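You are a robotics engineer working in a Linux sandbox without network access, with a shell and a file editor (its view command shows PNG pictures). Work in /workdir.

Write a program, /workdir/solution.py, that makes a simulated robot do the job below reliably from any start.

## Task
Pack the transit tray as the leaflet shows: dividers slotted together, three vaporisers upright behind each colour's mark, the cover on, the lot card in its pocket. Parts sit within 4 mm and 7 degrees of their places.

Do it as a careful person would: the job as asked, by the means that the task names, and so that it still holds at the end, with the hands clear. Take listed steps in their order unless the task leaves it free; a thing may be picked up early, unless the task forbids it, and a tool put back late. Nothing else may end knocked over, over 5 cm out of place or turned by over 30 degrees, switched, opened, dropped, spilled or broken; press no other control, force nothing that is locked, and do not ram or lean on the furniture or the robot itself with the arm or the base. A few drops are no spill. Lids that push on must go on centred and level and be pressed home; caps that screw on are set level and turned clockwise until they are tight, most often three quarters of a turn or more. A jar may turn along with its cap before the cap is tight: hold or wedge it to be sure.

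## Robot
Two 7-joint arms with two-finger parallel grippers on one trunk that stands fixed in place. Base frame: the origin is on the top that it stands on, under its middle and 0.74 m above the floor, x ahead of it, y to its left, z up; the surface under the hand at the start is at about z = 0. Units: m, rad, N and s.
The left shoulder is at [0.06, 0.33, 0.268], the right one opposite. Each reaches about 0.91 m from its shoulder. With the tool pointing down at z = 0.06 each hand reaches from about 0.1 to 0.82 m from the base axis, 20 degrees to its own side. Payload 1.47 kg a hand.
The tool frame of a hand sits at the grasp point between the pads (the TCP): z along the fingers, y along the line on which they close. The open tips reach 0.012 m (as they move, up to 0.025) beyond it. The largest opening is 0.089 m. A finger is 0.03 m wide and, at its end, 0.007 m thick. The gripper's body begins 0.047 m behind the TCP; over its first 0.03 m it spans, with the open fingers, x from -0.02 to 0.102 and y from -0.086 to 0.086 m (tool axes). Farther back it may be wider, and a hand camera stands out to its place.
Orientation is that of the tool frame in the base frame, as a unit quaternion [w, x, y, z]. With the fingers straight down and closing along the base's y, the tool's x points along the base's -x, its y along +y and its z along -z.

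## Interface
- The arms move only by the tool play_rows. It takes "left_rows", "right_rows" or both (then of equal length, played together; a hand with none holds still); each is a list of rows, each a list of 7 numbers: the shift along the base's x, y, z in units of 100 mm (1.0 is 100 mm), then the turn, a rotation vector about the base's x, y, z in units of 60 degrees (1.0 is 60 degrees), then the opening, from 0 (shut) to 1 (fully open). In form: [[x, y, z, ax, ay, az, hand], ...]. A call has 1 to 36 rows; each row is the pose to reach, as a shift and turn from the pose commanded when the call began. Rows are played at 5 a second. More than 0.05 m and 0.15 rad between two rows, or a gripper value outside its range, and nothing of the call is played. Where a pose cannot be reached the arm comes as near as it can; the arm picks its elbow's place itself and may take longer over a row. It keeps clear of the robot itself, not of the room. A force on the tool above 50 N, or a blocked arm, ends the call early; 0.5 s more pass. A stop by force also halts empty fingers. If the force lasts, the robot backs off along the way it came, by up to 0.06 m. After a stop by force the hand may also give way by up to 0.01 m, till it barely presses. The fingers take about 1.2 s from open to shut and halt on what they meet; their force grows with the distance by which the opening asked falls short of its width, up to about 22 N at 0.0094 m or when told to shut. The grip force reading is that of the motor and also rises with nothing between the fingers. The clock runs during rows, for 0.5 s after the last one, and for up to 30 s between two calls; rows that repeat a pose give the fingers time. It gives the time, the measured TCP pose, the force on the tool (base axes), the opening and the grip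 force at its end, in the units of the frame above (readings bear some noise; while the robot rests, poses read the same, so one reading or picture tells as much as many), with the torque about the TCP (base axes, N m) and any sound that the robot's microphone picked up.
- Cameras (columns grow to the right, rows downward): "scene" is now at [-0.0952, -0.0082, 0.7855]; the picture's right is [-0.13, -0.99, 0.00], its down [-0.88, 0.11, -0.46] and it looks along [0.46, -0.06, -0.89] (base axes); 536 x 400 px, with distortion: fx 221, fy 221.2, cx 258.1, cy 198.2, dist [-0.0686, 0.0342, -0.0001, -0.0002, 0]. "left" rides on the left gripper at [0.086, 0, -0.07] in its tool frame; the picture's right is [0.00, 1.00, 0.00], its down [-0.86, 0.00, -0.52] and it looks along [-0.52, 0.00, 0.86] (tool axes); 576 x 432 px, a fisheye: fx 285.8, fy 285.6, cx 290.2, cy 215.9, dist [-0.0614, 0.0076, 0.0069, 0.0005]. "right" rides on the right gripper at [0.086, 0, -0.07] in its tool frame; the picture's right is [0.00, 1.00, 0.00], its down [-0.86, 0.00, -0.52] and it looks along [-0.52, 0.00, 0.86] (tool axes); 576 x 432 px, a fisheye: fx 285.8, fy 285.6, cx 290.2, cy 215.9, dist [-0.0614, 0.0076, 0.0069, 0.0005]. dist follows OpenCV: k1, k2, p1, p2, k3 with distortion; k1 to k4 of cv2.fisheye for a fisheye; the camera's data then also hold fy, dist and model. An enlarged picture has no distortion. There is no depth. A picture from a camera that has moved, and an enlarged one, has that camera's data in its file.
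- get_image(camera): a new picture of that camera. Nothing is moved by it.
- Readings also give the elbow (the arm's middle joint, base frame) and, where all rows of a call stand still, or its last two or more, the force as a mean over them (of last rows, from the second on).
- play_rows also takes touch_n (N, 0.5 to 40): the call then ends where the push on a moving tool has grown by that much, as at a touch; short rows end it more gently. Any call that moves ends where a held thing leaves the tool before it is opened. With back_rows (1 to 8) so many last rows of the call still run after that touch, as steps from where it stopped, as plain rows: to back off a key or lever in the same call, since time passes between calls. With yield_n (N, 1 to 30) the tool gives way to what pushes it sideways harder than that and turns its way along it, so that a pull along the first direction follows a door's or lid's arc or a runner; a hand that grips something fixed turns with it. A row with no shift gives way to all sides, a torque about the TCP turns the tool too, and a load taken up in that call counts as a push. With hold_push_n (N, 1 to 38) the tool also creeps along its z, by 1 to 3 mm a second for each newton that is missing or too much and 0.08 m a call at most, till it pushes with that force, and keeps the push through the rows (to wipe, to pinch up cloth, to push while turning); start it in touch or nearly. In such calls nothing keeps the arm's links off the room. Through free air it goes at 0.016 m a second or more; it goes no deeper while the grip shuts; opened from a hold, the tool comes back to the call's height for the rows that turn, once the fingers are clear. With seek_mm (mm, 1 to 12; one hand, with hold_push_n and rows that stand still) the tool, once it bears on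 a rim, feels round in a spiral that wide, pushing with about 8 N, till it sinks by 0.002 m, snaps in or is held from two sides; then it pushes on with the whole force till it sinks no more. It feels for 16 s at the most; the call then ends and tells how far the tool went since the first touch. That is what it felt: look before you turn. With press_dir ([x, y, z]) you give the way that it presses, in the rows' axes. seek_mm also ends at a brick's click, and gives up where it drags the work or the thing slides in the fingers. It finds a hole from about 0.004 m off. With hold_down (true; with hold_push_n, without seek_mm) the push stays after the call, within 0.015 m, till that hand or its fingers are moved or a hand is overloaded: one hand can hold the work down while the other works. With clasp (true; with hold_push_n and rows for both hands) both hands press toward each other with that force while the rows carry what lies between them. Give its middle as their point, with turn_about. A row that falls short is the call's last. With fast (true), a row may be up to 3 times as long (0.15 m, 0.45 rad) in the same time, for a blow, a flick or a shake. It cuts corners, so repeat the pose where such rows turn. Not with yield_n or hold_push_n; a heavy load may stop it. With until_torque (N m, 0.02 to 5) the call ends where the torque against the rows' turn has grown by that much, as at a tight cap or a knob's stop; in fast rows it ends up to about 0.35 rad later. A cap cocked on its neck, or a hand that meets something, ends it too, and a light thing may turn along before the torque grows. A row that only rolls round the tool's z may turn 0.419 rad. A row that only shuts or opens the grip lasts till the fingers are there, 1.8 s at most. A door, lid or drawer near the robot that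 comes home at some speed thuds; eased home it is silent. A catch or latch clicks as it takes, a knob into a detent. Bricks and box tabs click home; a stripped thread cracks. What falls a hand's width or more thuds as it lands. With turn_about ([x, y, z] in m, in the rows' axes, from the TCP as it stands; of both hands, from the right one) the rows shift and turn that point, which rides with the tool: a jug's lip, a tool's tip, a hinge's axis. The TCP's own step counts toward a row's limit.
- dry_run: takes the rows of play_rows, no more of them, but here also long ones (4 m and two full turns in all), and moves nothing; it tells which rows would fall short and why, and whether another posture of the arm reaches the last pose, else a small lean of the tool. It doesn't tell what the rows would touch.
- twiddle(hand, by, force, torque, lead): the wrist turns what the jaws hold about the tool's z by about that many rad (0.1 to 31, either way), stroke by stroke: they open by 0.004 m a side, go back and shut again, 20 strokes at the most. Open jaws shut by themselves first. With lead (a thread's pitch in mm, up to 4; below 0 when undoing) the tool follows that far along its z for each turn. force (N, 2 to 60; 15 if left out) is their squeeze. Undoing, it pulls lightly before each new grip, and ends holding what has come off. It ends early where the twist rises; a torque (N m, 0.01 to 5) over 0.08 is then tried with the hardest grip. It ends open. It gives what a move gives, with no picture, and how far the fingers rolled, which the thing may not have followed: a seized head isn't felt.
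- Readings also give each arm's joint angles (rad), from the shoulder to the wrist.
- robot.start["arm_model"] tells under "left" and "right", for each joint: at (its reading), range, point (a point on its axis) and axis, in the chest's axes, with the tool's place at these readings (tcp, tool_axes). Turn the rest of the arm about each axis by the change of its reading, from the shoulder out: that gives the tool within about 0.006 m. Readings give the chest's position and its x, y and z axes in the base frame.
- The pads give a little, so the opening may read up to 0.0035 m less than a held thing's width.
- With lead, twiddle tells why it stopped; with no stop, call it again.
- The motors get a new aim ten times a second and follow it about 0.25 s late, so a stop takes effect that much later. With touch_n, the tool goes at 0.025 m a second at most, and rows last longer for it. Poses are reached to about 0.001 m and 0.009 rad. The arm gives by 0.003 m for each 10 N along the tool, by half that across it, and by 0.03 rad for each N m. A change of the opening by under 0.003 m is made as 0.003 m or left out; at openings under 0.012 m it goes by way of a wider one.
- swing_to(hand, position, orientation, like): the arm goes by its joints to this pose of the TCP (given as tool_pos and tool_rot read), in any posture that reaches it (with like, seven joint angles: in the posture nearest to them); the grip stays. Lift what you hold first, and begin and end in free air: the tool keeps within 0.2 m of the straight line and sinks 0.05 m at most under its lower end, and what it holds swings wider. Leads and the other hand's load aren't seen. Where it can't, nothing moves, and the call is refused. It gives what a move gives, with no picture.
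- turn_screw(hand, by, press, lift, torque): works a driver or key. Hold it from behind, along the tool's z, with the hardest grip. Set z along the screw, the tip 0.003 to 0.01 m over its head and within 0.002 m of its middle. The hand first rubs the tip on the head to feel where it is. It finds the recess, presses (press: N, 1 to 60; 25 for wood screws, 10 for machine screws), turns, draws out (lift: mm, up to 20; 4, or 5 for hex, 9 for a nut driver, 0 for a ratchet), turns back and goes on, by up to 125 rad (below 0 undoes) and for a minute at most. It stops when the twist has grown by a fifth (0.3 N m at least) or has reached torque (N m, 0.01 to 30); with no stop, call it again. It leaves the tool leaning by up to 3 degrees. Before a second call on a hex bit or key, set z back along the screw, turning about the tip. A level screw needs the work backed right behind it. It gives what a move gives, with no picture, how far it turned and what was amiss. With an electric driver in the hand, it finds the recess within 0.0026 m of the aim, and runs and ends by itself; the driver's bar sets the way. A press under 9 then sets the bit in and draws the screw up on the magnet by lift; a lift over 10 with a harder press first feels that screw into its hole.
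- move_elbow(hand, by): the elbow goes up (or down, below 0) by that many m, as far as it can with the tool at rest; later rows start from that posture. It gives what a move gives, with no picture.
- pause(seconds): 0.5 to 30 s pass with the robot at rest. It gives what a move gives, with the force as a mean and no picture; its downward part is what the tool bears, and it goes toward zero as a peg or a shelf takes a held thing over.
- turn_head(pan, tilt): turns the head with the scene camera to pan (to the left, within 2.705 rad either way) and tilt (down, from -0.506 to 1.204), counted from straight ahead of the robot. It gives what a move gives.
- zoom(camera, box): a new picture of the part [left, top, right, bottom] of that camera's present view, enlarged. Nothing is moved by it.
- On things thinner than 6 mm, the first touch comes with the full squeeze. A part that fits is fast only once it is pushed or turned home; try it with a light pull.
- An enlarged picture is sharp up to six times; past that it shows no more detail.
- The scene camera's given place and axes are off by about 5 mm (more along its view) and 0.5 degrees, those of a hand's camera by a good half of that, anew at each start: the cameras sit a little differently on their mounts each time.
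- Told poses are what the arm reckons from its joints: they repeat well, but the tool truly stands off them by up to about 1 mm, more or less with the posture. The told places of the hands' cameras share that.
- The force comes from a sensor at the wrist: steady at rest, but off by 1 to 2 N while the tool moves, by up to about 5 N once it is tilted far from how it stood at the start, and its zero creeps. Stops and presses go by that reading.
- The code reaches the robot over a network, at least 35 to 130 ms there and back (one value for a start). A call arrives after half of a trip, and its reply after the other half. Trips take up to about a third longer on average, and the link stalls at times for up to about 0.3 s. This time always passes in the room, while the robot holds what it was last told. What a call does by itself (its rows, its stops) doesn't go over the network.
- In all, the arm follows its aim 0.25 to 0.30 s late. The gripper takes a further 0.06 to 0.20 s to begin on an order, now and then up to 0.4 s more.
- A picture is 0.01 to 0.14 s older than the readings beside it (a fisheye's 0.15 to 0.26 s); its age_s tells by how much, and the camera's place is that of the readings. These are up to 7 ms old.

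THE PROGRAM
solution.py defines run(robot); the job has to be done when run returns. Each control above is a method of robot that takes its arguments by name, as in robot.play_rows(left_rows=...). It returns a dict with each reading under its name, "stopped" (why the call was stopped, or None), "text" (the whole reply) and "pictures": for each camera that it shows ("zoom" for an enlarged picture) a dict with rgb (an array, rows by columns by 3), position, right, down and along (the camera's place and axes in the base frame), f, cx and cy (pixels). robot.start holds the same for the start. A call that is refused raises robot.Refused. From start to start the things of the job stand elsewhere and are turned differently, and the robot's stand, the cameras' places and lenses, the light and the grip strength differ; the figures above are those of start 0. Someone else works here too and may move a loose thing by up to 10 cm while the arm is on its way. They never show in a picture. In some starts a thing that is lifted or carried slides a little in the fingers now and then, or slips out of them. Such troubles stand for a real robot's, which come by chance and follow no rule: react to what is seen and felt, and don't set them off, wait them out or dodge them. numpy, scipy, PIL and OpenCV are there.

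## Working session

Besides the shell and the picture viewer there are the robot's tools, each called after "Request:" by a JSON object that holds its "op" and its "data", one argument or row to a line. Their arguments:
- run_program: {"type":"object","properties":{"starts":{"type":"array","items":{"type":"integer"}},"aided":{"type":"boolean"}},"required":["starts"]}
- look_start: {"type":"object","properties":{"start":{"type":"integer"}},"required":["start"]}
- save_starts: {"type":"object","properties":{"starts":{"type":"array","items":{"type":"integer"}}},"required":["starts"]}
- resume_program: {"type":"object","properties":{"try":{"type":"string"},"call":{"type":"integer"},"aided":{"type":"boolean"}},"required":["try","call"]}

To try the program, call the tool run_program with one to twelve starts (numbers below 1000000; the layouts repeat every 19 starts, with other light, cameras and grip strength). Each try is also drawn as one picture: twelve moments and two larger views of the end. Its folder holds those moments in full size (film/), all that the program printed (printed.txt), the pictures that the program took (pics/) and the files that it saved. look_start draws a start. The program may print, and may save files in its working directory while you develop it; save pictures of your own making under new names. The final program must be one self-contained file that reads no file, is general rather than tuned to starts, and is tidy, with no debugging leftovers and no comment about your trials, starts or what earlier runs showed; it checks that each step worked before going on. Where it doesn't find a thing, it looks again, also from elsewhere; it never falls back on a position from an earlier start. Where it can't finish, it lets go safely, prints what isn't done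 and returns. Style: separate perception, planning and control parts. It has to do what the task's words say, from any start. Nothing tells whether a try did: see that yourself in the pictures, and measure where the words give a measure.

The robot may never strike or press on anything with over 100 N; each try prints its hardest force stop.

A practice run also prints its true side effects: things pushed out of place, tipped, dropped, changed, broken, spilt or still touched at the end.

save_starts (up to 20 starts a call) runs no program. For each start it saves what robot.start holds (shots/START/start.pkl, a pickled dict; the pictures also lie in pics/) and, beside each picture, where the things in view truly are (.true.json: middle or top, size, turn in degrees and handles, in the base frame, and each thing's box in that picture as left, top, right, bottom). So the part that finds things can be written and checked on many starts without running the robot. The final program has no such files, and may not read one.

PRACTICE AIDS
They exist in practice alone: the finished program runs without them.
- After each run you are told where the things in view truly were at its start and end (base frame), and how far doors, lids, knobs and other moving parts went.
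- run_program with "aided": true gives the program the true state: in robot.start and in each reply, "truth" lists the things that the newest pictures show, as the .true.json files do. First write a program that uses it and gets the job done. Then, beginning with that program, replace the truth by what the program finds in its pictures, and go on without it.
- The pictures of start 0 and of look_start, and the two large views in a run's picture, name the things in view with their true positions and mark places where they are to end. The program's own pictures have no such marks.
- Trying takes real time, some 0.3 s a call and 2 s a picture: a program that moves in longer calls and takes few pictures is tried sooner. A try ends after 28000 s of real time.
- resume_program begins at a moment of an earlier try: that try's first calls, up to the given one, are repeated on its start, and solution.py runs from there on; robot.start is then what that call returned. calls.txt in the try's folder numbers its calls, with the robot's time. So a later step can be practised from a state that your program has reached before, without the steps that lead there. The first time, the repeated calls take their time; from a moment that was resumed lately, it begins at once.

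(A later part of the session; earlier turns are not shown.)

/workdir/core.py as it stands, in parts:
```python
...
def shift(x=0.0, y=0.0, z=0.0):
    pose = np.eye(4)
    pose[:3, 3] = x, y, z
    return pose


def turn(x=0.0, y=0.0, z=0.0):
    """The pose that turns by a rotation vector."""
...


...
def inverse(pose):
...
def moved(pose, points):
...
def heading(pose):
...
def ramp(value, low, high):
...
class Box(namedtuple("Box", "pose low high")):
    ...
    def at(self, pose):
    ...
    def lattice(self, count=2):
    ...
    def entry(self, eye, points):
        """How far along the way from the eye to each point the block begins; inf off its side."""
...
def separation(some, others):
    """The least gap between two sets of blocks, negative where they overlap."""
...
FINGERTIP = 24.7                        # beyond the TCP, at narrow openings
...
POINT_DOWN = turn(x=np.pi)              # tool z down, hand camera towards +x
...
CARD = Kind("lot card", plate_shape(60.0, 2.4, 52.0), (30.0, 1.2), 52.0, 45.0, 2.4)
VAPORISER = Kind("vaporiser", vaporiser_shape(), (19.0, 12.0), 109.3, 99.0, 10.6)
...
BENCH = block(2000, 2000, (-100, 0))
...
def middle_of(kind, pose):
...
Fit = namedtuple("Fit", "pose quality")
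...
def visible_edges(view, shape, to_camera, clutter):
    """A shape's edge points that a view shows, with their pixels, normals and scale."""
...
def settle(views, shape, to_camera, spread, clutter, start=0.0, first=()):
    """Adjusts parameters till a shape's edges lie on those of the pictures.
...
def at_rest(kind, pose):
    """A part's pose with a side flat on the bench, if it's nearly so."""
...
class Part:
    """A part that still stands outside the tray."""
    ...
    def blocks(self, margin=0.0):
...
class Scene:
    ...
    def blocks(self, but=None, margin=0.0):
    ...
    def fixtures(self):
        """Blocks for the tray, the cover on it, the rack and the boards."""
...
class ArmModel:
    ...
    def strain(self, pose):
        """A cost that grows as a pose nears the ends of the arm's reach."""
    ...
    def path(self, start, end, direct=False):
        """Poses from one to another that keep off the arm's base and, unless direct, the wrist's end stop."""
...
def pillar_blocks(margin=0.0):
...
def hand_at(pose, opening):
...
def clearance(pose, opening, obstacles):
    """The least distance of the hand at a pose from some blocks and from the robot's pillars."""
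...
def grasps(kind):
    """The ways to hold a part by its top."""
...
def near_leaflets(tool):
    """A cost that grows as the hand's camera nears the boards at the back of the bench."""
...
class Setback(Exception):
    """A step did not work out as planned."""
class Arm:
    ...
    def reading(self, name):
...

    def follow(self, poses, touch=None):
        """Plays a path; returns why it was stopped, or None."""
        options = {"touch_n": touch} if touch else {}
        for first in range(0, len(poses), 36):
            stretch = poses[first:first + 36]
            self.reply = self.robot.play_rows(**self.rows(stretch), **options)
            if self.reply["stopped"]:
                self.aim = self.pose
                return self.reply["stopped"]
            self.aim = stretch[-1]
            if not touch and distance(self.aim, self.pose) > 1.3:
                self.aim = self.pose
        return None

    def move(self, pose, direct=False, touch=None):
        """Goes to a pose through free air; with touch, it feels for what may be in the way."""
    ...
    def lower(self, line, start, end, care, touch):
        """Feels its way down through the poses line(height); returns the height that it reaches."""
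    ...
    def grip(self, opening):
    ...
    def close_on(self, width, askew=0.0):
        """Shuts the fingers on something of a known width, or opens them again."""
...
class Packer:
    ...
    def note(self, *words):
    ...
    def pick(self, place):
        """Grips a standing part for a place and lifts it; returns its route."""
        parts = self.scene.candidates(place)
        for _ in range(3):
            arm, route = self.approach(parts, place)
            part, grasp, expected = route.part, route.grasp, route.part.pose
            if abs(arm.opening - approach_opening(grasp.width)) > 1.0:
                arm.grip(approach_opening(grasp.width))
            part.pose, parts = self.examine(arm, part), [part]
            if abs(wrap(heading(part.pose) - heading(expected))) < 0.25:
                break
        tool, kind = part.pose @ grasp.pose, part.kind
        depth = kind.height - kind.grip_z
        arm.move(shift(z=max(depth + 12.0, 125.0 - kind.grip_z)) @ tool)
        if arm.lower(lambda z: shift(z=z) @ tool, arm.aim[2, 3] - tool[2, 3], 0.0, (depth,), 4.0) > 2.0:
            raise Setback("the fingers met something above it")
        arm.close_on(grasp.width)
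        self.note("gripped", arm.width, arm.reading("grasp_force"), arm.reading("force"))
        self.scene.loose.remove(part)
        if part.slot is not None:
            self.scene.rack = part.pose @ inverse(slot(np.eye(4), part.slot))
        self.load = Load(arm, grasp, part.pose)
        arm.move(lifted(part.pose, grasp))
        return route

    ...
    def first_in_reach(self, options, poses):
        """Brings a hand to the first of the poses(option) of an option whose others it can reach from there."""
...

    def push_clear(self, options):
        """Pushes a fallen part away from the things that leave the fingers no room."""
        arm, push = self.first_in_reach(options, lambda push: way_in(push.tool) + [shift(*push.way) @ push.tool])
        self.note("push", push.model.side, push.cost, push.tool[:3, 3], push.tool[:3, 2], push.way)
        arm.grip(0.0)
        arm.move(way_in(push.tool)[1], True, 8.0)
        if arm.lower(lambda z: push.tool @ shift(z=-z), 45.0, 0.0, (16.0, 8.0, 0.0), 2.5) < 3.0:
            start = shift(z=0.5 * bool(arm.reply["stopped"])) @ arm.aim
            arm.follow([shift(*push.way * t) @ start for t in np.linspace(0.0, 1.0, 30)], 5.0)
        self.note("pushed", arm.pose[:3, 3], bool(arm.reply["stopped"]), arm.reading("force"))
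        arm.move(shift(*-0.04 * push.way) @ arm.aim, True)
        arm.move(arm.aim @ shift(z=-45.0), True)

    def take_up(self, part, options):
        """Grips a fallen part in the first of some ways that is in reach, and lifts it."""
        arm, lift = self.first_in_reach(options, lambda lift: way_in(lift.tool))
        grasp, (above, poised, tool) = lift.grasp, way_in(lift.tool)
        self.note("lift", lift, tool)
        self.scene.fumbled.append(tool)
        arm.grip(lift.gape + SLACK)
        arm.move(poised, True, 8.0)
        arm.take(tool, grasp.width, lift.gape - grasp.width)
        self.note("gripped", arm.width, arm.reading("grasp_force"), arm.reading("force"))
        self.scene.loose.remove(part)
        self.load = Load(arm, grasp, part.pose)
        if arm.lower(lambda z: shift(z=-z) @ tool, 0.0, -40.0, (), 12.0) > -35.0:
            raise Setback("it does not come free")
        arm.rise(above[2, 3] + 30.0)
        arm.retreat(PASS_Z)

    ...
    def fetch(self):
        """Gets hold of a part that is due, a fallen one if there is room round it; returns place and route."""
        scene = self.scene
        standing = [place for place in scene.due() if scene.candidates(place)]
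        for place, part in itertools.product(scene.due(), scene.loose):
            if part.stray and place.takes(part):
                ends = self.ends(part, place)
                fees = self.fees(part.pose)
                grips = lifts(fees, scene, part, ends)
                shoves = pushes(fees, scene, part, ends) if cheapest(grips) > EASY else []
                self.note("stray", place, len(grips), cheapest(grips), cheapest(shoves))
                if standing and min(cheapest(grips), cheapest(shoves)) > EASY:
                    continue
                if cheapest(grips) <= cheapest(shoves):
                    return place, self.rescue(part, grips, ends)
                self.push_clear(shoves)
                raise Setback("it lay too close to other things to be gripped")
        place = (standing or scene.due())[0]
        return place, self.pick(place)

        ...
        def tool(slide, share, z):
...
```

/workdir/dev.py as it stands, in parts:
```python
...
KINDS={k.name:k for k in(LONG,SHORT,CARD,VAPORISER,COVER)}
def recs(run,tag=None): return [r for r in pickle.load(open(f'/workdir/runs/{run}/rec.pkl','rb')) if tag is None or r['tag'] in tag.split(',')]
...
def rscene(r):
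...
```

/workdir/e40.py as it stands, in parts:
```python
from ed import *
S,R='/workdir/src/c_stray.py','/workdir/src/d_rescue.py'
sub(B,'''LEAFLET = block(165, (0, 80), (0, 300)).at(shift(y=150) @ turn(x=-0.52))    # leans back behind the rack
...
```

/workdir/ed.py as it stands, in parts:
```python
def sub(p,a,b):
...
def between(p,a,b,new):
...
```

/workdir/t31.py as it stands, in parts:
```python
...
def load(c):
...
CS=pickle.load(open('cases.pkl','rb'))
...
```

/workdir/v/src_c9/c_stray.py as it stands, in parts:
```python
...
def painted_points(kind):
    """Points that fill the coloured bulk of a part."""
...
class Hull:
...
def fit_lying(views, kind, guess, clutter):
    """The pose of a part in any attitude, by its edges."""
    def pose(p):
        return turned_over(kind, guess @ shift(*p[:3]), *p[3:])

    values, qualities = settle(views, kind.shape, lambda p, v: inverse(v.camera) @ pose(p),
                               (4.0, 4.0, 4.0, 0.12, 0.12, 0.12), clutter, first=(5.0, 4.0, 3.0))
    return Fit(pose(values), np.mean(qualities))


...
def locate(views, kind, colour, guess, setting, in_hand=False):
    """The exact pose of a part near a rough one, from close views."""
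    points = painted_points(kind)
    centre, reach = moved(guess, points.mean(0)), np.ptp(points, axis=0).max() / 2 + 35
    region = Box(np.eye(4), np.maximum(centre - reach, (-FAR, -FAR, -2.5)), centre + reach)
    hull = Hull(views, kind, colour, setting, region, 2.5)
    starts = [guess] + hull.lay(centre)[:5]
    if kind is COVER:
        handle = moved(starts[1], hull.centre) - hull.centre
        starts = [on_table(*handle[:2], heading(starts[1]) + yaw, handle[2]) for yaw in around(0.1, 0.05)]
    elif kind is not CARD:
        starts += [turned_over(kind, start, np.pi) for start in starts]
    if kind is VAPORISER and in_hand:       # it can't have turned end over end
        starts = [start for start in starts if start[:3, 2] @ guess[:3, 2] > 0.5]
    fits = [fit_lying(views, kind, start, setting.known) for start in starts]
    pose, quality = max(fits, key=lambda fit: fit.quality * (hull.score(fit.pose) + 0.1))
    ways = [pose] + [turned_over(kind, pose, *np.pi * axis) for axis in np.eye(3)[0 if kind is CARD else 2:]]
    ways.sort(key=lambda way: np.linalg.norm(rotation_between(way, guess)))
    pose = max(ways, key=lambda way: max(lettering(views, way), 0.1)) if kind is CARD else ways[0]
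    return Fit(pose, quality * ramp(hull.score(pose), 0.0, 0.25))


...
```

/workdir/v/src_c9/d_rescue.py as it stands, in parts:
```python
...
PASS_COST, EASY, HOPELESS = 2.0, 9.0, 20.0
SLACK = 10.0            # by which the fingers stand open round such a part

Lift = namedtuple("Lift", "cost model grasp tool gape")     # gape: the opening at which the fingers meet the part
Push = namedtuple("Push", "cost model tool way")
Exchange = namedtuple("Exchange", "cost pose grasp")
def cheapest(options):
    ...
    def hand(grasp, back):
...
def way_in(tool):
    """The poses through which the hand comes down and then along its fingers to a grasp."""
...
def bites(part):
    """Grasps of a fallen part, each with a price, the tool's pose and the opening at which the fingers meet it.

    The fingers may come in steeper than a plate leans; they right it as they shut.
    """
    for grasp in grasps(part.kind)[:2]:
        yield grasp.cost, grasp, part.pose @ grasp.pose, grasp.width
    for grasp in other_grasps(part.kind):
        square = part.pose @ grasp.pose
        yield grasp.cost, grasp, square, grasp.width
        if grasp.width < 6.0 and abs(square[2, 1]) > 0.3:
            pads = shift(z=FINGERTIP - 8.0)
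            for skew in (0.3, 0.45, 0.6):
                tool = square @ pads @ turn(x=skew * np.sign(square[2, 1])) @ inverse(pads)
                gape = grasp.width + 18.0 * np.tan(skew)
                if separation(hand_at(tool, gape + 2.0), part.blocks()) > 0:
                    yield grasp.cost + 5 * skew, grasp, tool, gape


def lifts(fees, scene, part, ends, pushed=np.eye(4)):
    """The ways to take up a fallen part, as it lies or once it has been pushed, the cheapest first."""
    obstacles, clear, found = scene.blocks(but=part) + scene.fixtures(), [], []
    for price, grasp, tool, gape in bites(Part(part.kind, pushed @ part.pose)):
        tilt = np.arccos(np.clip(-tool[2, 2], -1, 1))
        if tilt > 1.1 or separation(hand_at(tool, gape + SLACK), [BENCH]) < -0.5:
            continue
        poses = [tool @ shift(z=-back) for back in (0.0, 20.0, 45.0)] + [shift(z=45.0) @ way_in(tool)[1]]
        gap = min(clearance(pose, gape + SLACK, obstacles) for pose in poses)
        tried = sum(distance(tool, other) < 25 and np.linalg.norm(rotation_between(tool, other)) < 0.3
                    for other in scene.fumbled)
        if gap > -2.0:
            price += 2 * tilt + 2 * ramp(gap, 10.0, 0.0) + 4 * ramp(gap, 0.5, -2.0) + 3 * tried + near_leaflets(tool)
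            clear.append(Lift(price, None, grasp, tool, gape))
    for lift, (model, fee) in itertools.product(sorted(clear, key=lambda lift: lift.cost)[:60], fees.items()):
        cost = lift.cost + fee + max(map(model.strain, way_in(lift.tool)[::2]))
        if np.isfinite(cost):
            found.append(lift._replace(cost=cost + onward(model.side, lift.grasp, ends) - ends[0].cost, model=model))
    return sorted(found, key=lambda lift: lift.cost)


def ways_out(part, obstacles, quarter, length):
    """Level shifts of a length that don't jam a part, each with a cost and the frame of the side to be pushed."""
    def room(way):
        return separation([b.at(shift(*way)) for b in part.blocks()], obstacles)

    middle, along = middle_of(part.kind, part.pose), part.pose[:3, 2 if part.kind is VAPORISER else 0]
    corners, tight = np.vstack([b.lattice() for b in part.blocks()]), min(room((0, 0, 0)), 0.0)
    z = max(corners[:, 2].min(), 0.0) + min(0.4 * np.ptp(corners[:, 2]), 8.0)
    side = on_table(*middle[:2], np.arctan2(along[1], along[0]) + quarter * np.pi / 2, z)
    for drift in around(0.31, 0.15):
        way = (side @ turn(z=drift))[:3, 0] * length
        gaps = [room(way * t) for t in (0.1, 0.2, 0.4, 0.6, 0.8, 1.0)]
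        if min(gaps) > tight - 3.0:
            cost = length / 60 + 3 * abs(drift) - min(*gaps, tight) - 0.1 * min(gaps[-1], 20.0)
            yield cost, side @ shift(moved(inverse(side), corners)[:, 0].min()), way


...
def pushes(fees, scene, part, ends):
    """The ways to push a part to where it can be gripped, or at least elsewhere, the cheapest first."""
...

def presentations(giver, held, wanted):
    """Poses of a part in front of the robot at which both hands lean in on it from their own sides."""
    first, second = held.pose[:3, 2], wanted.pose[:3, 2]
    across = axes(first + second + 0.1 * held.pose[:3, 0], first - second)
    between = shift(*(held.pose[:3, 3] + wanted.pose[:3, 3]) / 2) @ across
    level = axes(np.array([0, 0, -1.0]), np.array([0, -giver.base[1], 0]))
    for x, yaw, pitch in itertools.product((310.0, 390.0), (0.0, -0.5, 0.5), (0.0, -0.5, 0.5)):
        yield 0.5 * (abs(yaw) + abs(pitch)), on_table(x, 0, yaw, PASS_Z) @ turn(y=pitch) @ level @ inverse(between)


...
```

```bash
cd /workdir && python3 - <<'E'
from ed import *
S,R='/workdir/src/c_stray.py','/workdir/src/d_rescue.py'
sub(S,'''    values, qualities = settle(views, kind.shape, lambda p, v: inverse(v.camera) @ pose(p),
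''','''    views = [view for view in views
             if len(visible_edges(view, kind.shape, inverse(view.camera) @ guess, view.hand + clutter)[0]) >= 25]
    if len(views) < 2:
        return Fit(guess, 0.0)
    values, qualities = settle(views, kind.shape, lambda p, v: inverse(v.camera) @ pose(p),
''')
sub(S,"    if kind is VAPORISER and in_hand:       # it can't have turned end over end","    if in_hand and kind is not CARD:        # it can't have turned end over end")
sub(R,'''SLACK = 10.0            # by which the fingers stand open round such a part
''','''SLACK = 10.0            # by which the fingers stand open round such a part
''')
sub(R,'''    The fingers may come in steeper than a plate leans; they right it as they shut.
    """
    for grasp in grasps(part.kind)[:2]:
        yield grasp.cost, grasp, part.pose @ grasp.pose, grasp.width
''','''    The fingers may come in beside the middle, or steeper than a plate leans; they right it as they shut.
    """
    for grasp, aside in itertools.product(grasps(part.kind)[:2], (0.0, -2.2, 2.2)):
        yield grasp.cost + 0.1 * abs(aside), grasp, part.pose @ grasp.pose @ shift(y=aside), grasp.width
''')
sub(F,'''        if arm.lower(lambda z: shift(z=z) @ tool, arm.aim[2, 3] - tool[2, 3], 0.0, (depth,), 4.0) > 2.0:
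            raise Setback("the fingers met something above it")
        arm.close_on(grasp.width)
''','''        self.scene.doubted.append(part.pose)        # till the grip proves it right
        if arm.lower(lambda z: shift(z=z) @ tool, arm.aim[2, 3] - tool[2, 3], 0.0, (depth,), 4.0) > 2.0:
            raise Setback("the fingers met something above it")
        arm.close_on(grasp.width)
        self.scene.doubted.pop()
''')
E
python3 t39.py 028_start0@1002 028_start16@705 028_start16@720 028_start14@369; cat t33.py; cat mkcases.py
```

```text
028_start0@1002 [ 369.97 -134.41   23.51] [-0.42 -0.2   0.88] q 0.93 hull 0.74 edge 0.93
028_start16@705 [311.09   0.14 316.71] [ 0.01 -0.74  0.68] q 0.81 hull 0.57 edge 0.82
028_start16@720 [310.57  -4.01 344.94] [-0.    1.   -0.04] q 0.75 hull 0.49 edge 0.75
028_start14@369 [ 443.79 -289.68   27.56] [0.06 0.01 1.  ] q 0.73 hull 0.35 edge 0.78
from t31 import *
ims=[]
for i in map(int,sys.argv[1:]):
    sc,part,M,fees,pl,ends=load(CS[i]);t=time.time();G=pushes(fees(part.pose),sc,part,ends)
    print(i,len(G),'%.0fs'%(time.time()-t),*( (G[0].model.side,'%.1f'%G[0].cost,G[0].tool[:3,3],G[0].tool[:3,2],G[0].way) if G else ()))
    im=np.full((480,480,3),255,np.uint8);c=middle_of(part.kind,part.pose)
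    def draw(bs,col):
        for b in bs:
            p=b.lattice();cv2.polylines(im,[cv2.convexHull(np.int32(np.c_[240-(p[:,1]-c[1])*1.4,240-(p[:,0]-c[0])*1.4]))],True,col,1,cv2.LINE_AA)
    draw(sc.blocks(but=part)+sc.fixtures()+pillar_blocks(),(90,90,90));draw(part.blocks(),(0,0,255))
    if G:
        draw([b.at(shift(*G[0].way)) for b in part.blocks()],(0,160,0));draw(hand_at(G[0].tool,0)[:2],(255,0,0));part.pose=shift(*G[0].way)@part.pose
        L=lifts(fees(part.pose),sc,part,ends);print('   then',len(L),L[0].cost if L else '')
    ims.append(im)
cv2.imwrite('v/m.jpg',np.hstack(ims))
from dev import *
from t26 import CASES
out=[]
def plain(sc,part,name,first):
    return dict(name=name,first=first,state=dict(tray=sc.tray,rack=sc.rack,loose=[(p.kind.name,p.pose,p.colour,p.slot,p.stray) for p in sc.loose],marks=[p.colour for p in sc.places if p.colour][::3],filled=[p.filled for p in sc.places]),kind=part.kind.name,colour=part.colour,pose=part.pose)
for run,call,kind,col in CASES:
    R=recs(run,'survey');calls=sorted(set(r['call'] for r in R));r0=[r for r in R if r['call']==calls[0]];V0=[rview(r) for r in r0];s0=rscene(r0[0])
    rack=spot_racks(Plan(V0),0,s0.tray)[0]
    rs=[r for r in R if r['call']==call];V=[rview(r) for r in rs];sc=rscene(rs[0]);first=len(sc.packed(LONG,SHORT));sc.rack=rack
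    sc.loose=[p for p in sc.loose if p.kind in(VAPORISER,COVER)]+[Part(RACK_ORDER[k],slot(rack,k)) for k in range(first+(kind is not VAPORISER),6)]
    S=sc.setting(kind,col);g=spot_strays(V,kind,col,S,sc.tray)[0];mid=middle_of(kind,g)
    near=sorted((v for v in V if v.shows(mid)),key=lambda v:np.linalg.norm(v.eye-mid))[:4];f=locate(near,kind,col,g,S)
    s=int(run.split('start')[1])%19;st=pickle.load(open(f'shots/{s}/start.pkl','rb'));st.pop('pictures')
    out.append(plain(sc,Part(kind,at_rest(kind,f.pose),col),f'{run}@{call}',st));print(out[-1]['name'],f.quality)
for d in sorted(glob.glob('runs/02[1-9]_*')+glob.glob('runs/03*')):
    run=d[5:];R=recs(run);st=[r for r in R if r['tag']=='first'][0]['start'];seen=[]
    for r in R:
        if r['tag']=='seek' and r['setting'][0] and r['fit'][1]>0.5 and not any(np.linalg.norm(middle_of(KINDS[r['kind']],r['fit'][0])-m)<6 for m in seen):
            k=KINDS[r['kind']];seen.append(middle_of(k,r['fit'][0]))
            out.append(plain(rscene(r),Part(k,at_rest(k,r['fit'][0]),r['colour']),f"{run}@{r['call']}",st));print(out[-1]['name'],r['kind'],r['fit'][1])
pickle.dump(out,open('cases.pkl','wb'))
```

```bash
cd /workdir && cat > mk2.py <<'E'
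from dev import *
out=pickle.load(open('cases.pkl','rb'))
def plain(sc,part,name,first):
    return dict(name=name,first=first,state=dict(tray=sc.tray,rack=sc.rack,boards=[tuple(b) for b in sc.boards],loose=[(p.kind.name,p.pose,p.colour,p.slot,p.stray) for p in sc.loose],marks=[p.colour for p in sc.places if p.colour][::3],filled=[p.filled for p in sc.places]),kind=part.kind.name,colour=part.colour,pose=part.pose)
have={c['name'].split('@')[0] for c in out}
for d in sorted(glob.glob('runs/02[1-9]_*')+glob.glob('runs/0[3-9]*')):
    run=d[5:]
    if run in have or not os.path.exists(d+'/rec.pkl'): continue
    R=recs(run);st=[r for r in R if r['tag']=='first'][0]['start'];seen=[]
    for r in R:
        if r['tag']=='seek' and r['setting'][0] and r['fit'][1]>0.45 and not any(np.linalg.norm(middle_of(KINDS[r['kind']],r['fit'][0])-m)<6 for m in seen):
            k=KINDS[r['kind']];seen.append(middle_of(k,r['fit'][0]))
            out.append(plain(rscene(r),Part(k,at_rest(k,r['fit'][0]),r['colour']),f"{run}@{r['call']}",st))
pickle.dump(out,open('cases.pkl','wb'));print(len(out))
E
python3 mk2.py; N=$(python3 -c "import pickle;print(len(pickle.load(open('cases.pkl','rb'))))"); (python3 t31.py $(seq 0 2 $N) > v/a.txt & python3 t31.py $(seq 1 2 $N) > v/b.txt; wait); sort -n v/a.txt v/b.txt | sed -E 's/ +/ /g' | cut -c1-150
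```

```text
86
 0 015_start38@573 teal vaporiser [204. -2. 13.] up [0.18 0.98 0.03] n=0 1s
 1 016_start75@563 white vaporiser [430. 45. 11.] up [0.04 1. 0.03] n=80 left w38 g38 c2.4 tilt 3 tips [ 0. -8. 14.] dir [ 0. -1. 0.] 1s
 2 010_start20@160 long divider [369. -67. 36.] up [-0.02 0.57 0.82] n=106 right w3 g3 c7.7 tilt 35 tips [-74. 0. 25.] dir [ 0. 0. -1.] 6s
 3 010_start26@121 long divider [273. -42. 45.] up [-0. 0.92 0.39] n=98 left w46 g46 c3.5 tilt 23 tips [-45. -8. 23.] dir [-0. -1. 0.] 3s
 4 010_start36@198 short divider [ 376. -278. 22.] up [ 0.12 0.99 -0.01] n=8 right w46 g46 c7.7 tilt 7 tips [-39. -3. 23.] dir [-0. -1. 0.] 1s
 5 021_start0@147 long divider [352. -63. 23.] up [-0. 0. 1.] n=120 left w3 g3 c3.9 tilt 0 tips [ 0. -0. 20.] dir [ 0. -0. -1.] 4s
 6 021_start0@331 short divider [383. -77. 20.] up [ 0. 1. -0.] n=16 left w46 g46 c4.7 tilt 0 tips [39. -3. 23.] dir [-0. -1. 0.] 1s
 7 021_start0@527 pink vaporiser [350. 46. 19.] up [ 0.96 -0.27 -0. ] n=0 2s
 8 021_start0@618 pink vaporiser [203. 14. 12.] up [ 0. 1. -0.] n=0 1s
 9 021_start14@133 long divider [ 335. -306. 16.] up [ 0. -0.7 0.71] n=51 left w3 g15 c9.7 tilt 10 tips [57. 0. 25.] dir [ 0. 0. -1.] 4s
10 021_start9@147 long divider [303. -72. 13.] up [ 0.01 -0.87 -0.48] n=0 2s
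11 022_start0@671 pink vaporiser [203. 14. 12.] up [ 0. 1. -0.] n=0 1s
12 022_start0@760 pink vaporiser [350. 46. 19.] up [ 0.96 -0.27 0. ] n=0 1s
13 024_start0@671 pink vaporiser [203. 15. 12.] up [ 0. 1. -0.] n=0 1s
14 024_start0@696 pink vaporiser [350. 46. 19.] up [ 0.96 -0.27 0. ] n=0 2s
15 024_start0@761 pink vaporiser [205. 47. 12.] up [0. 1. 0.] n=6 left w38 g38 c3.9 tilt 0 tips [ 0. -8. 30.] dir [ 0. -1. 0.] 1s
16 025_start14@186 long divider [ 335. -306. 16.] up [-0. 0.7 0.71] n=54 left w3 g15 c9.7 tilt 10 tips [-74. 0. 25.] dir [ 0. 0. -1.] 4s
17 026_start14@186 long divider [ 335. -306. 17.] up [-0. 0.7 0.71] n=52 left w3 g15 c9.7 tilt 10 tips [-74. 0. 25.] dir [ 0. 0. -1.] 5s
18 027_start1@524 white vaporiser [117. 5. 11.] up [-0.13 -0.99 0.01] n=0 1s
19 027_start1@589 white vaporiser [131. 68. 12.] up [-0. 1. 0.] n=20 left w38 g38 c2.5 tilt 0 tips [ 0. -8. 61.] dir [ 0. -1. 0.] 1s
20 027_start13@170 long divider [ 371. -273. 27.] up [ 0. -0. 1.] n=88 right w3 g3 c0.9 tilt 0 tips [ 0. -0. 20.] dir [ 0. -0. -1.] 4s
21 027_start13@448 short divider [ 239. -200. 27.] up [-0. -0. 1.] n=0 2s
22 027_start13@648 orange vaporiser [ 327. -207. 12.] up [-0. -1. -0.] n=0 1s
23 027_start13@673 white vaporiser [ 408. -101. 12.] up [-0. -1. -0.] n=10 left w38 g38 c4.5 tilt 22 tips [-0. 7. 17.] dir [-0. 0.92 0.38] 1s
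24 027_start13@1010 orange vaporiser [ 333. -159. 12.] up [ 0. -1. -0.] n=0 1s
25 027_start13@1075 orange vaporiser [346. -66. 12.] up [ 0. 1. -0.] n=26 left w38 g38 c2.3 tilt 0 tips [ 0. -8. 30.] dir [ 0. -1. 0.] 1s
26 027_start15@204 short divider [ 326. -349. 1.] up [ 0. -1. -0.] n=12 right w46 g46 c7.5 tilt 0 tips [-39. 3. 23.] dir [0. 1. 0.] 1s
27 027_start15@442 pink vaporiser [ 266. -150. 19.] up [ 0.91 0.42 -0. ] n=6 left w24 g24 c6.6 tilt 25 tips [ 3. 0. 60.] dir [-1. 0. -0.] 1s
28 027_start15@467 teal vaporiser [258. -95. 17.] up [0.64 0.77 0.01] n=0 0s
29 027_start15@740 teal vaporiser [262. -90. 12.] up [-0. 1. 0.] n=120 left w38 g38 c2.3 tilt 0 tips [ 0. -8. 14.] dir [ 0. -1. 0.] 2s
30 027_start15@1068 cover [ 249. -290. 83.] up [0. 0. 1.] n=18 right w16 g16 c0.8 tilt 0 tips [ 0. -0. 103.] dir [ 0. -0. -1.] 0s
31 027_start15@1145 lot card [ 343. -341. 1.] up [ 0. -1. -0.] n=2 right w60 g60 c11.6 tilt 0 tips [ 0. 5. 45.] dir [0. 1. 0.] 1s
32 027_start21@198 long divider [228. -57. 27.] up [-0. 0. 1.] n=118 left w3 g3 c0.5 tilt 0 tips [ 0. -0. 20.] dir [ 0. -0. -1.] 3s
33 027_start21@309 short divider [338. -79. 20.] up [0.14 0.81 0.56] n=9 right w3 g15 c11.7 tilt 22 tips [-32. 0. 30.] dir [ 0. 0. -1.] 2s
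34 027_start21@768 white vaporiser [307. 223. 12.] up [ 0. -1. 0.] n=32 right w38 g38 c2.3 tilt 0 tips [ 0. 8. 14.] dir [0. 1. 0.] 1s
35 027_start21@1011 lot card [ 471. -114. 16.] up [-0.05 -0.94 0.33] n=7 left w2 g8 c11.4 tilt 53 tips [ 0. 0. 36.] dir [ 0. 0. -1.] 1s
36 027_start4@315 short divider [433. -74. 38.] up [0.43 0.64 0.64] n=73 right w46 g46 c4.8 tilt 51 tips [39. -3. 23.] dir [-0. -1. 0.] 3s
37 027_start4@924 cover [232. -38. 83.] up [0. 0. 1.] n=12 left w16 g16 c0.0 tilt 0 tips [ 0. -0. 103.] dir [ 0. -0. -1.] 0s
38 027_start4@1004 lot card [447. -46. 30.] up [-0. -0.08 1. ] n=120 right w2 g2 c0.2 tilt 4 tips [ 0. -0. 45.] dir [ 0. -0. -1.] 2s
39 027_start5@319 short divider [431. -50. 19.] up [ 0. -1. -0.01] n=28 left w46 g46 c3.0 tilt 0 tips [39. 8. 23.] dir [0. 1. 0.] 1s
40 027_start5@470 pink vaporiser [224. 137. 19.] up [-0.95 -0.31 -0. ] n=0 1s
41 027_start5@496 teal vaporiser [267. 326. 12.] up [ 0. -1. 0.] n=130 left w38 g38 c3.1 tilt 0 tips [ 0. 8. 14.] dir [0. 1. 0.] 2s
42 027_start5@522 teal vaporiser [282. 220. 12.] up [ 0. -1. 0.] n=34 right w38 g38 c3.1 tilt 0 tips [ 0. 8. 76.] dir [0. 1. 0.] 1s
43 027_start6@180 long divider [ 341. -256. 23.] up [0. 0.23 0.97] n=84 right w3 g3 c1.9 tilt 14 tips [ 0. -0. 20.] dir [ 0. -0. -1.] 4s
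44 027_start6@404 short divider [ 260. -300. 27.] up [0. 0. 1.] n=0 1s
45 027_start6@913 white vaporiser [ 168. -331. 12.] up [ 0. -1. 0.] n=0 1s
46 027_start9@314 short divider [436. -58. 41.] up [-0. -0. 1.] n=78 right w3 g3 c5.5 tilt 0 tips [ 0. 0. 29.] dir [ 0. 0. -1.] 2s
47 027_start9@654 teal vaporiser [165. 104. 12.] up [ 0. -1. 0.] n=80 left w38 g38 c3.4 tilt 0 tips [ 0. 8. 30.] dir [0. 1. 0.] 1s
48 028_start0@147 long divider [295. -59. 40.] up [-0. 1. -0.02] n=52 left w46 g46 c4.3 tilt 1 tips [63. -8. 23.] dir [-0. -1. 0.] 3s
49 028_start0@472 orange vaporiser [354. 139. 12.] up [ 0. -1. -0.] n=72 right w38 g38 c2.3 tilt 0 tips [ 0. 8. 14.] dir [0. 1. 0.] 1s
50 028_start0@524 white vaporiser [522. 99. 42.] up [-0. 0.8 0.6] n=28 right w38 g38 c4.8 tilt 15 tips [ 0. -3. 75.] dir [ 0. -0.92 -0.38] 1s
51 028_start0@549 teal vaporiser [461. 69. 18.] up [-0.94 -0.34 -0. ] n=39 right w24 g24 c3.3 tilt 29 tips [ 2. 0. 32.] dir [0.92 0. 0.38] 1s
52 028_start0@890 cover [290. -63. 83.] up [-0. 0. 1.] n=12 left w16 g16 c0.0 tilt 0 tips [ 0. -0. 103.] dir [ 0. -0. -1.] 0s
53 028_start13@272 short divider [ 436. -246. 32.] up [0.23 0.1 0.97] n=81 right w3 g3 c1.1 tilt 14 tips [ 0. -0. 29.] dir [ 0. -0. -1.] 3s
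54 028_start13@506 orange vaporiser [ 270. -220. 59.] up [ 0. -0. 1.] n=12 right w11 g11 c2.1 tilt 0 tips [ 0. 0. 99.] dir [ 0. 0. -1.] 2s
55 028_start13@622 white vaporiser [ 324. -249. 19.] up [1. 0. 0.] n=0 2s
56 028_start13@775 white vaporiser [ 321. -290. 19.] up [ 1. 0. -0.] n=0 2s
57 028_start13@840 white vaporiser [ 344. -186. 19.] up [-1. 0. 0.] n=120 left w24 g24 c2.3 tilt 0 tips [ 2. 0. 14.] dir [1. 0. 0.] 3s
58 028_start14@150 long divider [ 251. -275. 27.] up [-0.01 -0. 1. ] n=139 right w3 g3 c0.8 tilt 0 tips [ 0. -0. 20.] dir [ 0. -0. -1.] 3s
59 028_start14@266 short divider [ 431. -299. 34.] up [0. 0.57 0.82] n=56 right w3 g15 c10.7 tilt 0 tips [32. 0. 25.] dir [ 0. 0. -1.] 4s
60 028_start14@369 short divider [ 444. -290. 28.] up [-0.01 0.06 1. ] n=0 1s
61 028_start14@543 short divider [ 436. -297. 21.] up [-0. -1. -0.] n=0 1s
62 028_start14@1116 short divider [ 435. -289. 19.] up [-0. 1. 0.01] n=8 left w46 g46 c7.9 tilt 0 tips [39. -3. 23.] dir [-0. -1. 0.] 1s
63 028_start14@1247 short divider [ 414. -289. 19.] up [-0. 1. 0.01] n=16 left w46 g46 c7.3 tilt 1 tips [39. -3. 23.] dir [-0. -1. 0.] 1s
64 028_start14@1379 short divider [ 442. -288. 19.] up [ 0. -1. 0.] n=8 left w46 g46 c7.8 tilt 0 tips [-39. 3. 23.] dir [0. 1. 0.] 1s
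65 028_start14@1576 pink vaporiser [506. -92. 12.] up [-0. 1. 0.] n=0 1s
66 028_start14@1601 orange vaporiser [ 413. -152. 12.] up [ 0. 1. -0.] n=0 1s
67 028_start14@1994 pink vaporiser [ 506. -133. 12.] up [ 0. -1. -0.] n=0 1s
68 028_start14@2059 pink vaporiser [ 505. -173. 11.] up [-0.08 -1. -0. ] n=0 1s
69 028_start14@2124 pink vaporiser [ 505. -213. 12.] up [ 0. 1. -0.] n=0 1s
70 028_start16@182 long divider [383. -13. 20.] up [ 0. -1. 0.01] n=56 right w46 g46 c2.5 tilt 1 tips [81. 8. 23.] dir [0. 1. 0.] 2s
71 028_start16@366 short divider [408. -18. 27.] up [-0. -0.08 1. ] n=120 left w3 g3 c1.8 tilt 5 tips [ 0. 0. 29.] dir [ 0. 0. -1.] 2s
72 028_start17@235 short divider [ 377. -277. 22.] up [ 0.11 -0.99 -0.03] n=10 right w46 g46 c5.1 tilt 7 tips [-39. 3. 23.] dir [0. 1. 0.] 1s
73 028_start17@301 short divider [ 387. -163. 1.] up [ 0. -1. 0.] n=0 1s
74 028_start26@279 short divider [447. -35. 27.] up [-0. -0.08 1. ] n=115 right w3 g3 c2.0 tilt 4 tips [ 0. 0. 29.] dir [ 0. 0. -1.] 2s
75 028_start26@839 orange vaporiser [182. 72. 12.] up [0. 1. 0.] n=12 left w38 g38 c2.9 tilt 0 tips [ 0. -8. 14.] dir [ 0. -1. 0.] 1s
76 028_start26@1109 cover [269. -43. 83.] up [0. 0. 1.] n=12 left w16 g16 c0.0 tilt 0 tips [ 0. -0. 103.] dir [ 0. -0. -1.] 0s
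77 028_start26@1221 lot card [ 366. -119. 1.] up [ 0. -1. 0.] n=0 1s
78 028_start3@281 short divider [352. -89. 33.] up [0.24 0.24 0.94] n=114 left w3 g3 c0.7 tilt 20 tips [ 0. -0. 29.] dir [ 0. -0. -1.] 2s
79 028_start3@423 pink vaporiser [331. 237. 19.] up [0.93 0.37 0. ] n=0 1s
80 028_start3@1027 cover [ 239. -115. 83.] up [0. 0. 1.] n=18 left w16 g16 c0.0 tilt 0 tips [ 0. -0. 103.] dir [ 0. -0. -1.] 0s
81 028_start3@1104 lot card [376. -39. 1.] up [ 0. -1. -0.] n=12 left w60 g60 c4.2 tilt 0 tips [0. 5. 7.] dir [0. 1. 0.] 1s
82 028_start3@1233 lot card [369. -48. 1.] up [ 0. -1. 0.] n=0 1s
83 028_start30@205 long divider [ 297. -100. 43.] up [-0.18 -0.03 0.98] n=120 left w3 g3 c0.7 tilt 11 tips [ 0. -0. 20.] dir [ 0. -0. -1.] 3s
84 028_start30@715 white vaporiser [380. 22. 12.] up [-0. 1. 0.] n=32 right w38 g38 c2.6 tilt 0 tips [ 0. -8. 30.] dir [ 0. -1. 0.] 1s
85 028_start30@829 white vaporiser [106. 142. 12.] up [-0. 1. 0.] n=118 left w38 g38 c3.1 tilt 0 tips [ 0. -8. 14.] dir [ 0. -1. 0.] 1s
```

```bash
cd /workdir && python3 t33.py 73 77 82 && cp v/m.jpg v/m1.jpg && python3 t33.py 61 65 10 && python3 -c "
import cv2,numpy as np
cv2.imwrite('v/m.png',np.vstack([cv2.imread('v/m1.jpg'),cv2.imread('v/m.jpg')]))"
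```

```text
73 0 14s
77 0 11s
82 0 12s
61 0 6s
65 40 8s left 35.5 [491.42 -18.08  32.7 ] [-0. -0. -1.] [ -5.04 -47.73   0.  ]
   then 0 
10 8 3s left 22.7 [329.01  31.35  31.6 ] [-0.29  0.04 -0.96] [ -6.34 -47.58   0.  ]
   then 0 
```

View /workdir/v/m.png

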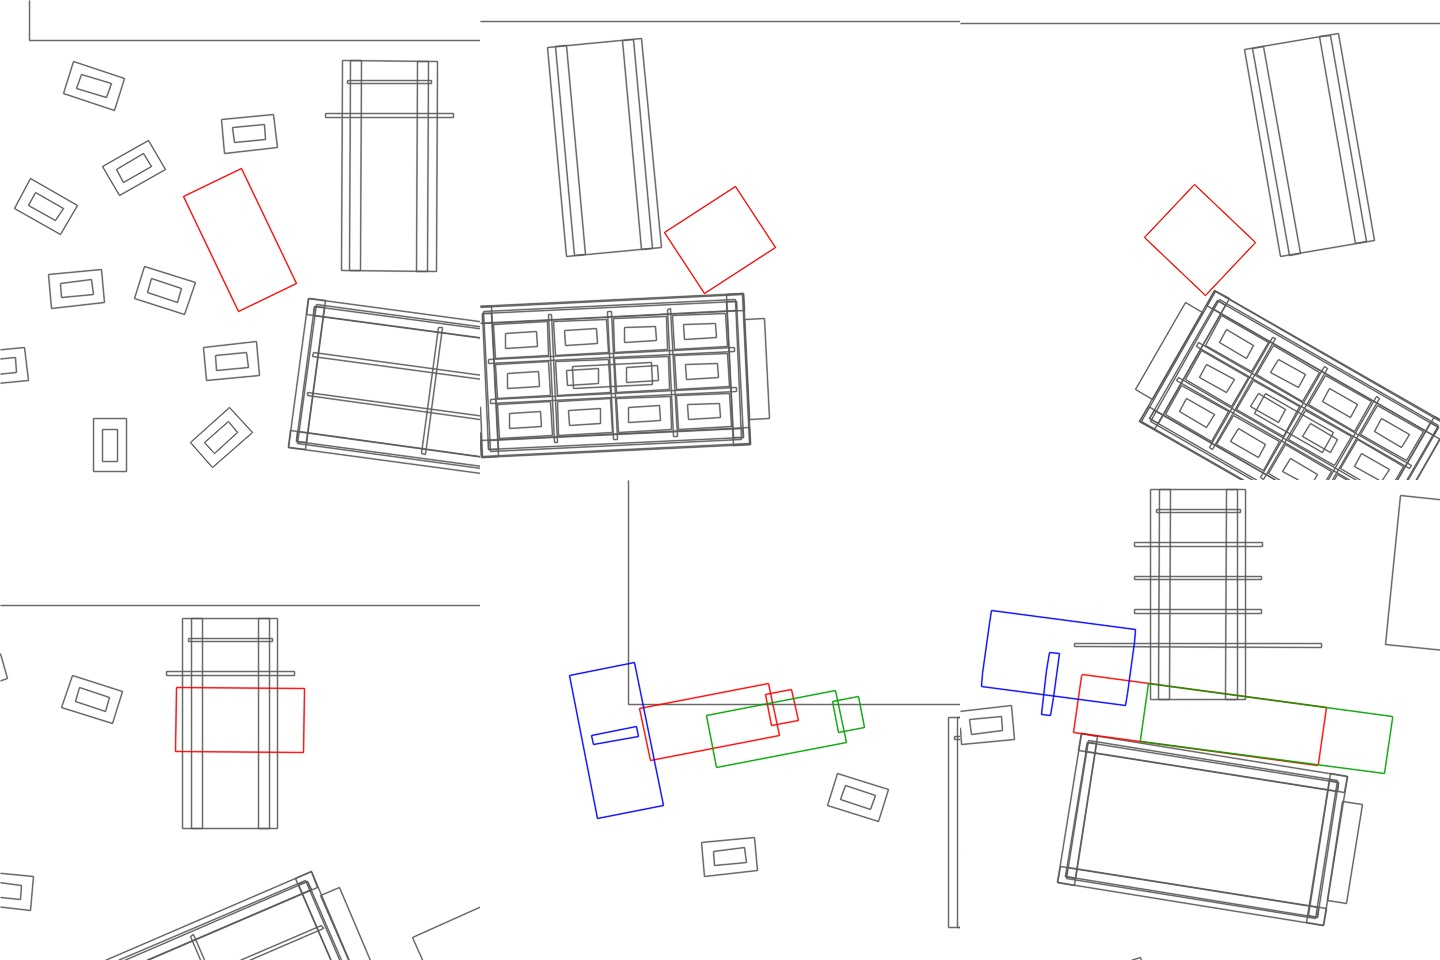

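```bash
cd /workdir && cp -r src v/src_push && python3 - <<'E'
from ed import *
S,R='/workdir/src/c_stray.py','/workdir/src/d_rescue.py'
sub(R,'Push = namedtuple("Push", "cost model tool way")','Drag = namedtuple("Drag", "cost model tool way")            # way: the steps of a motion over the bench')
sub(R,'''def lifts(fees, scene, part, ends, pushed=np.eye(4)):
    """The ways to take up a fallen part, as it lies or once it has been pushed, the cheapest first."""''','''def lifts(fees, scene, part, ends, dragged=np.eye(4)):
    """The ways to take up a fallen part, as it lies or once it has been dragged, the cheapest first."""''')
sub(R,"pushed @ part.pose","dragged @ part.pose")
between(R,'def ways_out(','def presentations','''def ways_out(part, obstacles):
    """Level motions that don't jam a part, each with a cost that tells how much room they leave the hand."""
    middle, tight = middle_of(part.kind, part.pose), min(separation(part.blocks(), obstacles), 0.0)
    steep = [(tool, gape + SLACK) for _, _, tool, gape in bites(part)
             if tool[2, 2] < -0.8 and separation(hand_at(tool, gape + SLACK), [BENCH]) > -0.5]
    for bearing, length, swing in itertools.product(
            heading(part.pose) + np.arange(12) * np.pi / 6, (22.0, 45.0, 75.0, 120.0), (0.0, -0.45, 0.45)):
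        stride = length * np.array([np.cos(bearing), np.sin(bearing), 0.0])
        way = [shift(*middle + t * stride) @ turn(z=t * swing) @ shift(*-middle) for t in np.linspace(0, 1, 9)]
        gap = min(separation([b.at(step) for b in part.blocks()], obstacles) for step in way)
        if gap > tight - 2.0:
            room = max([-40.0] + [clearance(way[-1] @ tool, opening, obstacles)
                                  for tool, opening in steep[::1 + len(steep) // 16]])
            yield length / 80 + abs(swing) + tight - min(gap, tight) - 0.25 * min(room, 12.0) + 3.0, way


def pressers(part, obstacles):
    """The poses, each with a cost, in which the shut fingers can bear down on the top of a part."""
    along = part.pose[:3, 2 if part.kind is VAPORISER else 0]
    leans = [(0.0, 0.0)] + [lean for angle in (0.2, -0.2, 0.45, -0.45) for lean in ((angle, 0.0), (0.0, angle))]
    for offset, yaw, (roll, pitch) in itertools.product((0.0, -14.0, 14.0), np.arange(8) * np.pi / 4, leans):
        spot = moved(part.pose, painted_points(part.kind).mean(0)) + offset * along
        depth = min(b.entry(spot + (0, 0, 100), spot[None])[0] for b in part.blocks())
        tool = (shift(*spot + (0, 0, 100 * (1 - depth))) @ turn(z=np.arctan2(along[1], along[0]) + yaw)
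                @ turn(roll, pitch) @ shift(-15 * np.sign(pitch), 7 * np.sign(roll), FINGERTIP) @ POINT_DOWN)
        gap = min(clearance(pose, 0.0, obstacles) for pose in way_in(tool))
        if gap > -1.0 and separation(hand_at(tool, 0.0), part.blocks()) > -3.0:
            yield abs(offset) / 30 + 2 * abs(roll + pitch) + 3 * ramp(gap, 8.0, -1.0) + near_leaflets(tool), tool


def drags(fees, scene, part, ends):
    """The ways to drag a part to where it can be gripped, or at least elsewhere, the cheapest first."""
    obstacles, found, tried = scene.blocks(but=part) + scene.fixtures() + pillar_blocks(), [], 0
    tools = sorted(pressers(part, obstacles), key=lambda choice: choice[0])[:24]
    for price, way in sorted(ways_out(part, obstacles), key=lambda choice: choice[0])[:20] if tools else ():
        clear = [(cost, tool) for cost, tool in tools
                 if min(clearance(step @ tool, 0.0, obstacles) for step in way[2::2]) > -1.0][:10]
        if clear and tried < 4:
            tried, after = tried + 1, min(cheapest(lifts(fees, scene, part, ends, way[-1])), HOPELESS)
            for (cost, tool), (model, fee) in itertools.product(clear, fees.items()):
                cost += price + after + fee + max(model.strain(tool), model.strain(way[-1] @ tool))
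                found += [Drag(cost, model, tool, way)] if np.isfinite(cost) else []
    return sorted(found, key=lambda drag: drag.cost)


''')
between(F,'    def push_clear(','    def take_up','''    def drag_clear(self, options):
        """Drags a fallen part away from the things that leave the fingers no room."""
        arm, drag = self.first_in_reach(options, lambda drag: way_in(drag.tool) + [drag.way[-1] @ drag.tool])
        self.note("drag", drag.model.side, drag.cost, drag.tool[:3, 3], drag.tool[:3, 2], (drag.way[-1] @ drag.tool)[:3, 3], heading(drag.way[-1]))
        arm.grip(0.0)
        arm.move(way_in(drag.tool)[1], True, 8.0)
        if abs(arm.lower(lambda z: drag.tool @ shift(z=-z), 45.0, -4.0, (4.0, -2.0), 2.5)) < 5.0:
            self.note("dragging", arm.pose[:3, 3], bool(arm.reply["stopped"]), arm.reading("force"))
            arm.follow([step @ arm.aim for step in drag.way[:1] * 2 + drag.way], hold_push_n=4.0, press_dir=[0, 0, -1])
        self.note("dragged", arm.pose[:3, 3], bool(arm.reply["stopped"]), arm.reading("force"))
        arm.move(arm.aim @ shift(z=-45.0), True)

''')
sub(F,"shoves = pushes(","shoves = drags(")
sub(F,"self.push_clear(shoves)","self.drag_clear(shoves)")
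sub(E,'''    def follow(self, poses, touch=None):
        """Plays a path; returns why it was stopped, or None."""
        options = {"touch_n": touch} if touch else {}
''','''    def follow(self, poses, touch=None, **options):
        """Plays a path; returns why it was stopped, or None."""
        if touch:
            options["touch_n"] = touch
''')
E
cat > t33.py <<'E'
from t31 import *
ims=[]
for i in map(int,sys.argv[2:]):
    sc,part,M,fees,pl,ends=load(CS[i]);t=time.time();G=drags(fees(part.pose),sc,part,ends)
    o=[i,pl,len(G),'%.0fs'%(time.time()-t),*( (G[0].model.side,'%.1f'%G[0].cost,'dir',G[0].tool[:3,2],'way',((G[0].way[-1]@G[0].tool)[:2,3]-G[0].tool[:2,3]).round(),'%.2f'%heading(G[0].way[-1])) if G else ())]
    im=np.full((360,360,3),255,np.uint8);c=middle_of(part.kind,part.pose)
    def draw(bs,col):
        for b in bs:
            p=b.lattice();cv2.polylines(im,[cv2.convexHull(np.int32(np.c_[180-(p[:,1]-c[1])*1.1,180-(p[:,0]-c[0])*1.1]))],True,col,1,cv2.LINE_AA)
    draw(sc.blocks(but=part)+sc.fixtures()+pillar_blocks(),(90,90,90));draw(part.blocks(),(0,0,255));cv2.putText(im,str(i),(3,16),0,0.6,(0,0,0),1)
    if G:
        draw([b.at(G[0].way[-1]) for b in part.blocks()],(0,160,0));draw(hand_at(G[0].tool,0)[:2],(255,0,0));part.pose=G[0].way[-1]@part.pose
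        L=lifts(fees(part.pose),sc,part,ends);o+=['then',len(L),'%.1f'%L[0].cost if L else '']
    print(*o,flush=True);ims.append(im)
cv2.imwrite(sys.argv[1],np.hstack(ims))
E
(python3 t33.py v/m1.png 73 77 82 61 > v/a.txt 2>&1 & python3 t33.py v/m2.png 65 10 45 8 > v/b.txt 2>&1; wait); cat v/a.txt v/b.txt; python3 -c "
import cv2,numpy as np
cv2.imwrite('v/m.png',np.vstack([cv2.imread('v/m1.png'),cv2.imread('v/m2.png')]))"
```

```text
73 short divider 42 10s right 8.8 dir [-0.19  0.39 -0.9 ] way [-13. -11.] -0.45 then 2 4.5
77 lot card 80 14s right 4.5 dir [-0.43  0.09 -0.9 ] way [ 25. -38.] 0.00 then 16 3.0
82 lot card 76 14s left 4.4 dir [-0.14  0.14 -0.98] way [31. 33.] 0.00 then 15 3.0
61 short divider 49 16s right 7.5 dir [ 0.    0.2  -0.98] way [ -0. -45.] 0.00 then 8 6.5
65 pink vaporiser 67 13s right 3.3 dir [ 0.  0. -1.] way [-30.  34.] 0.00 then 64 2.3
10 long divider 80 14s left 25.6 dir [ 0.43 -0.06 -0.9 ] way [ -6. -45.] 0.00 then 0 
45 white vaporiser 16 10s right 19.2 dir [ 0.04  0.19 -0.98] way [  2. -45.] 0.00 then 2 10.5
8 pink vaporiser 75 15s left 3.2 dir [-0. -0. -1.] way [-46. -60.] 0.00 then 68 2.3
```

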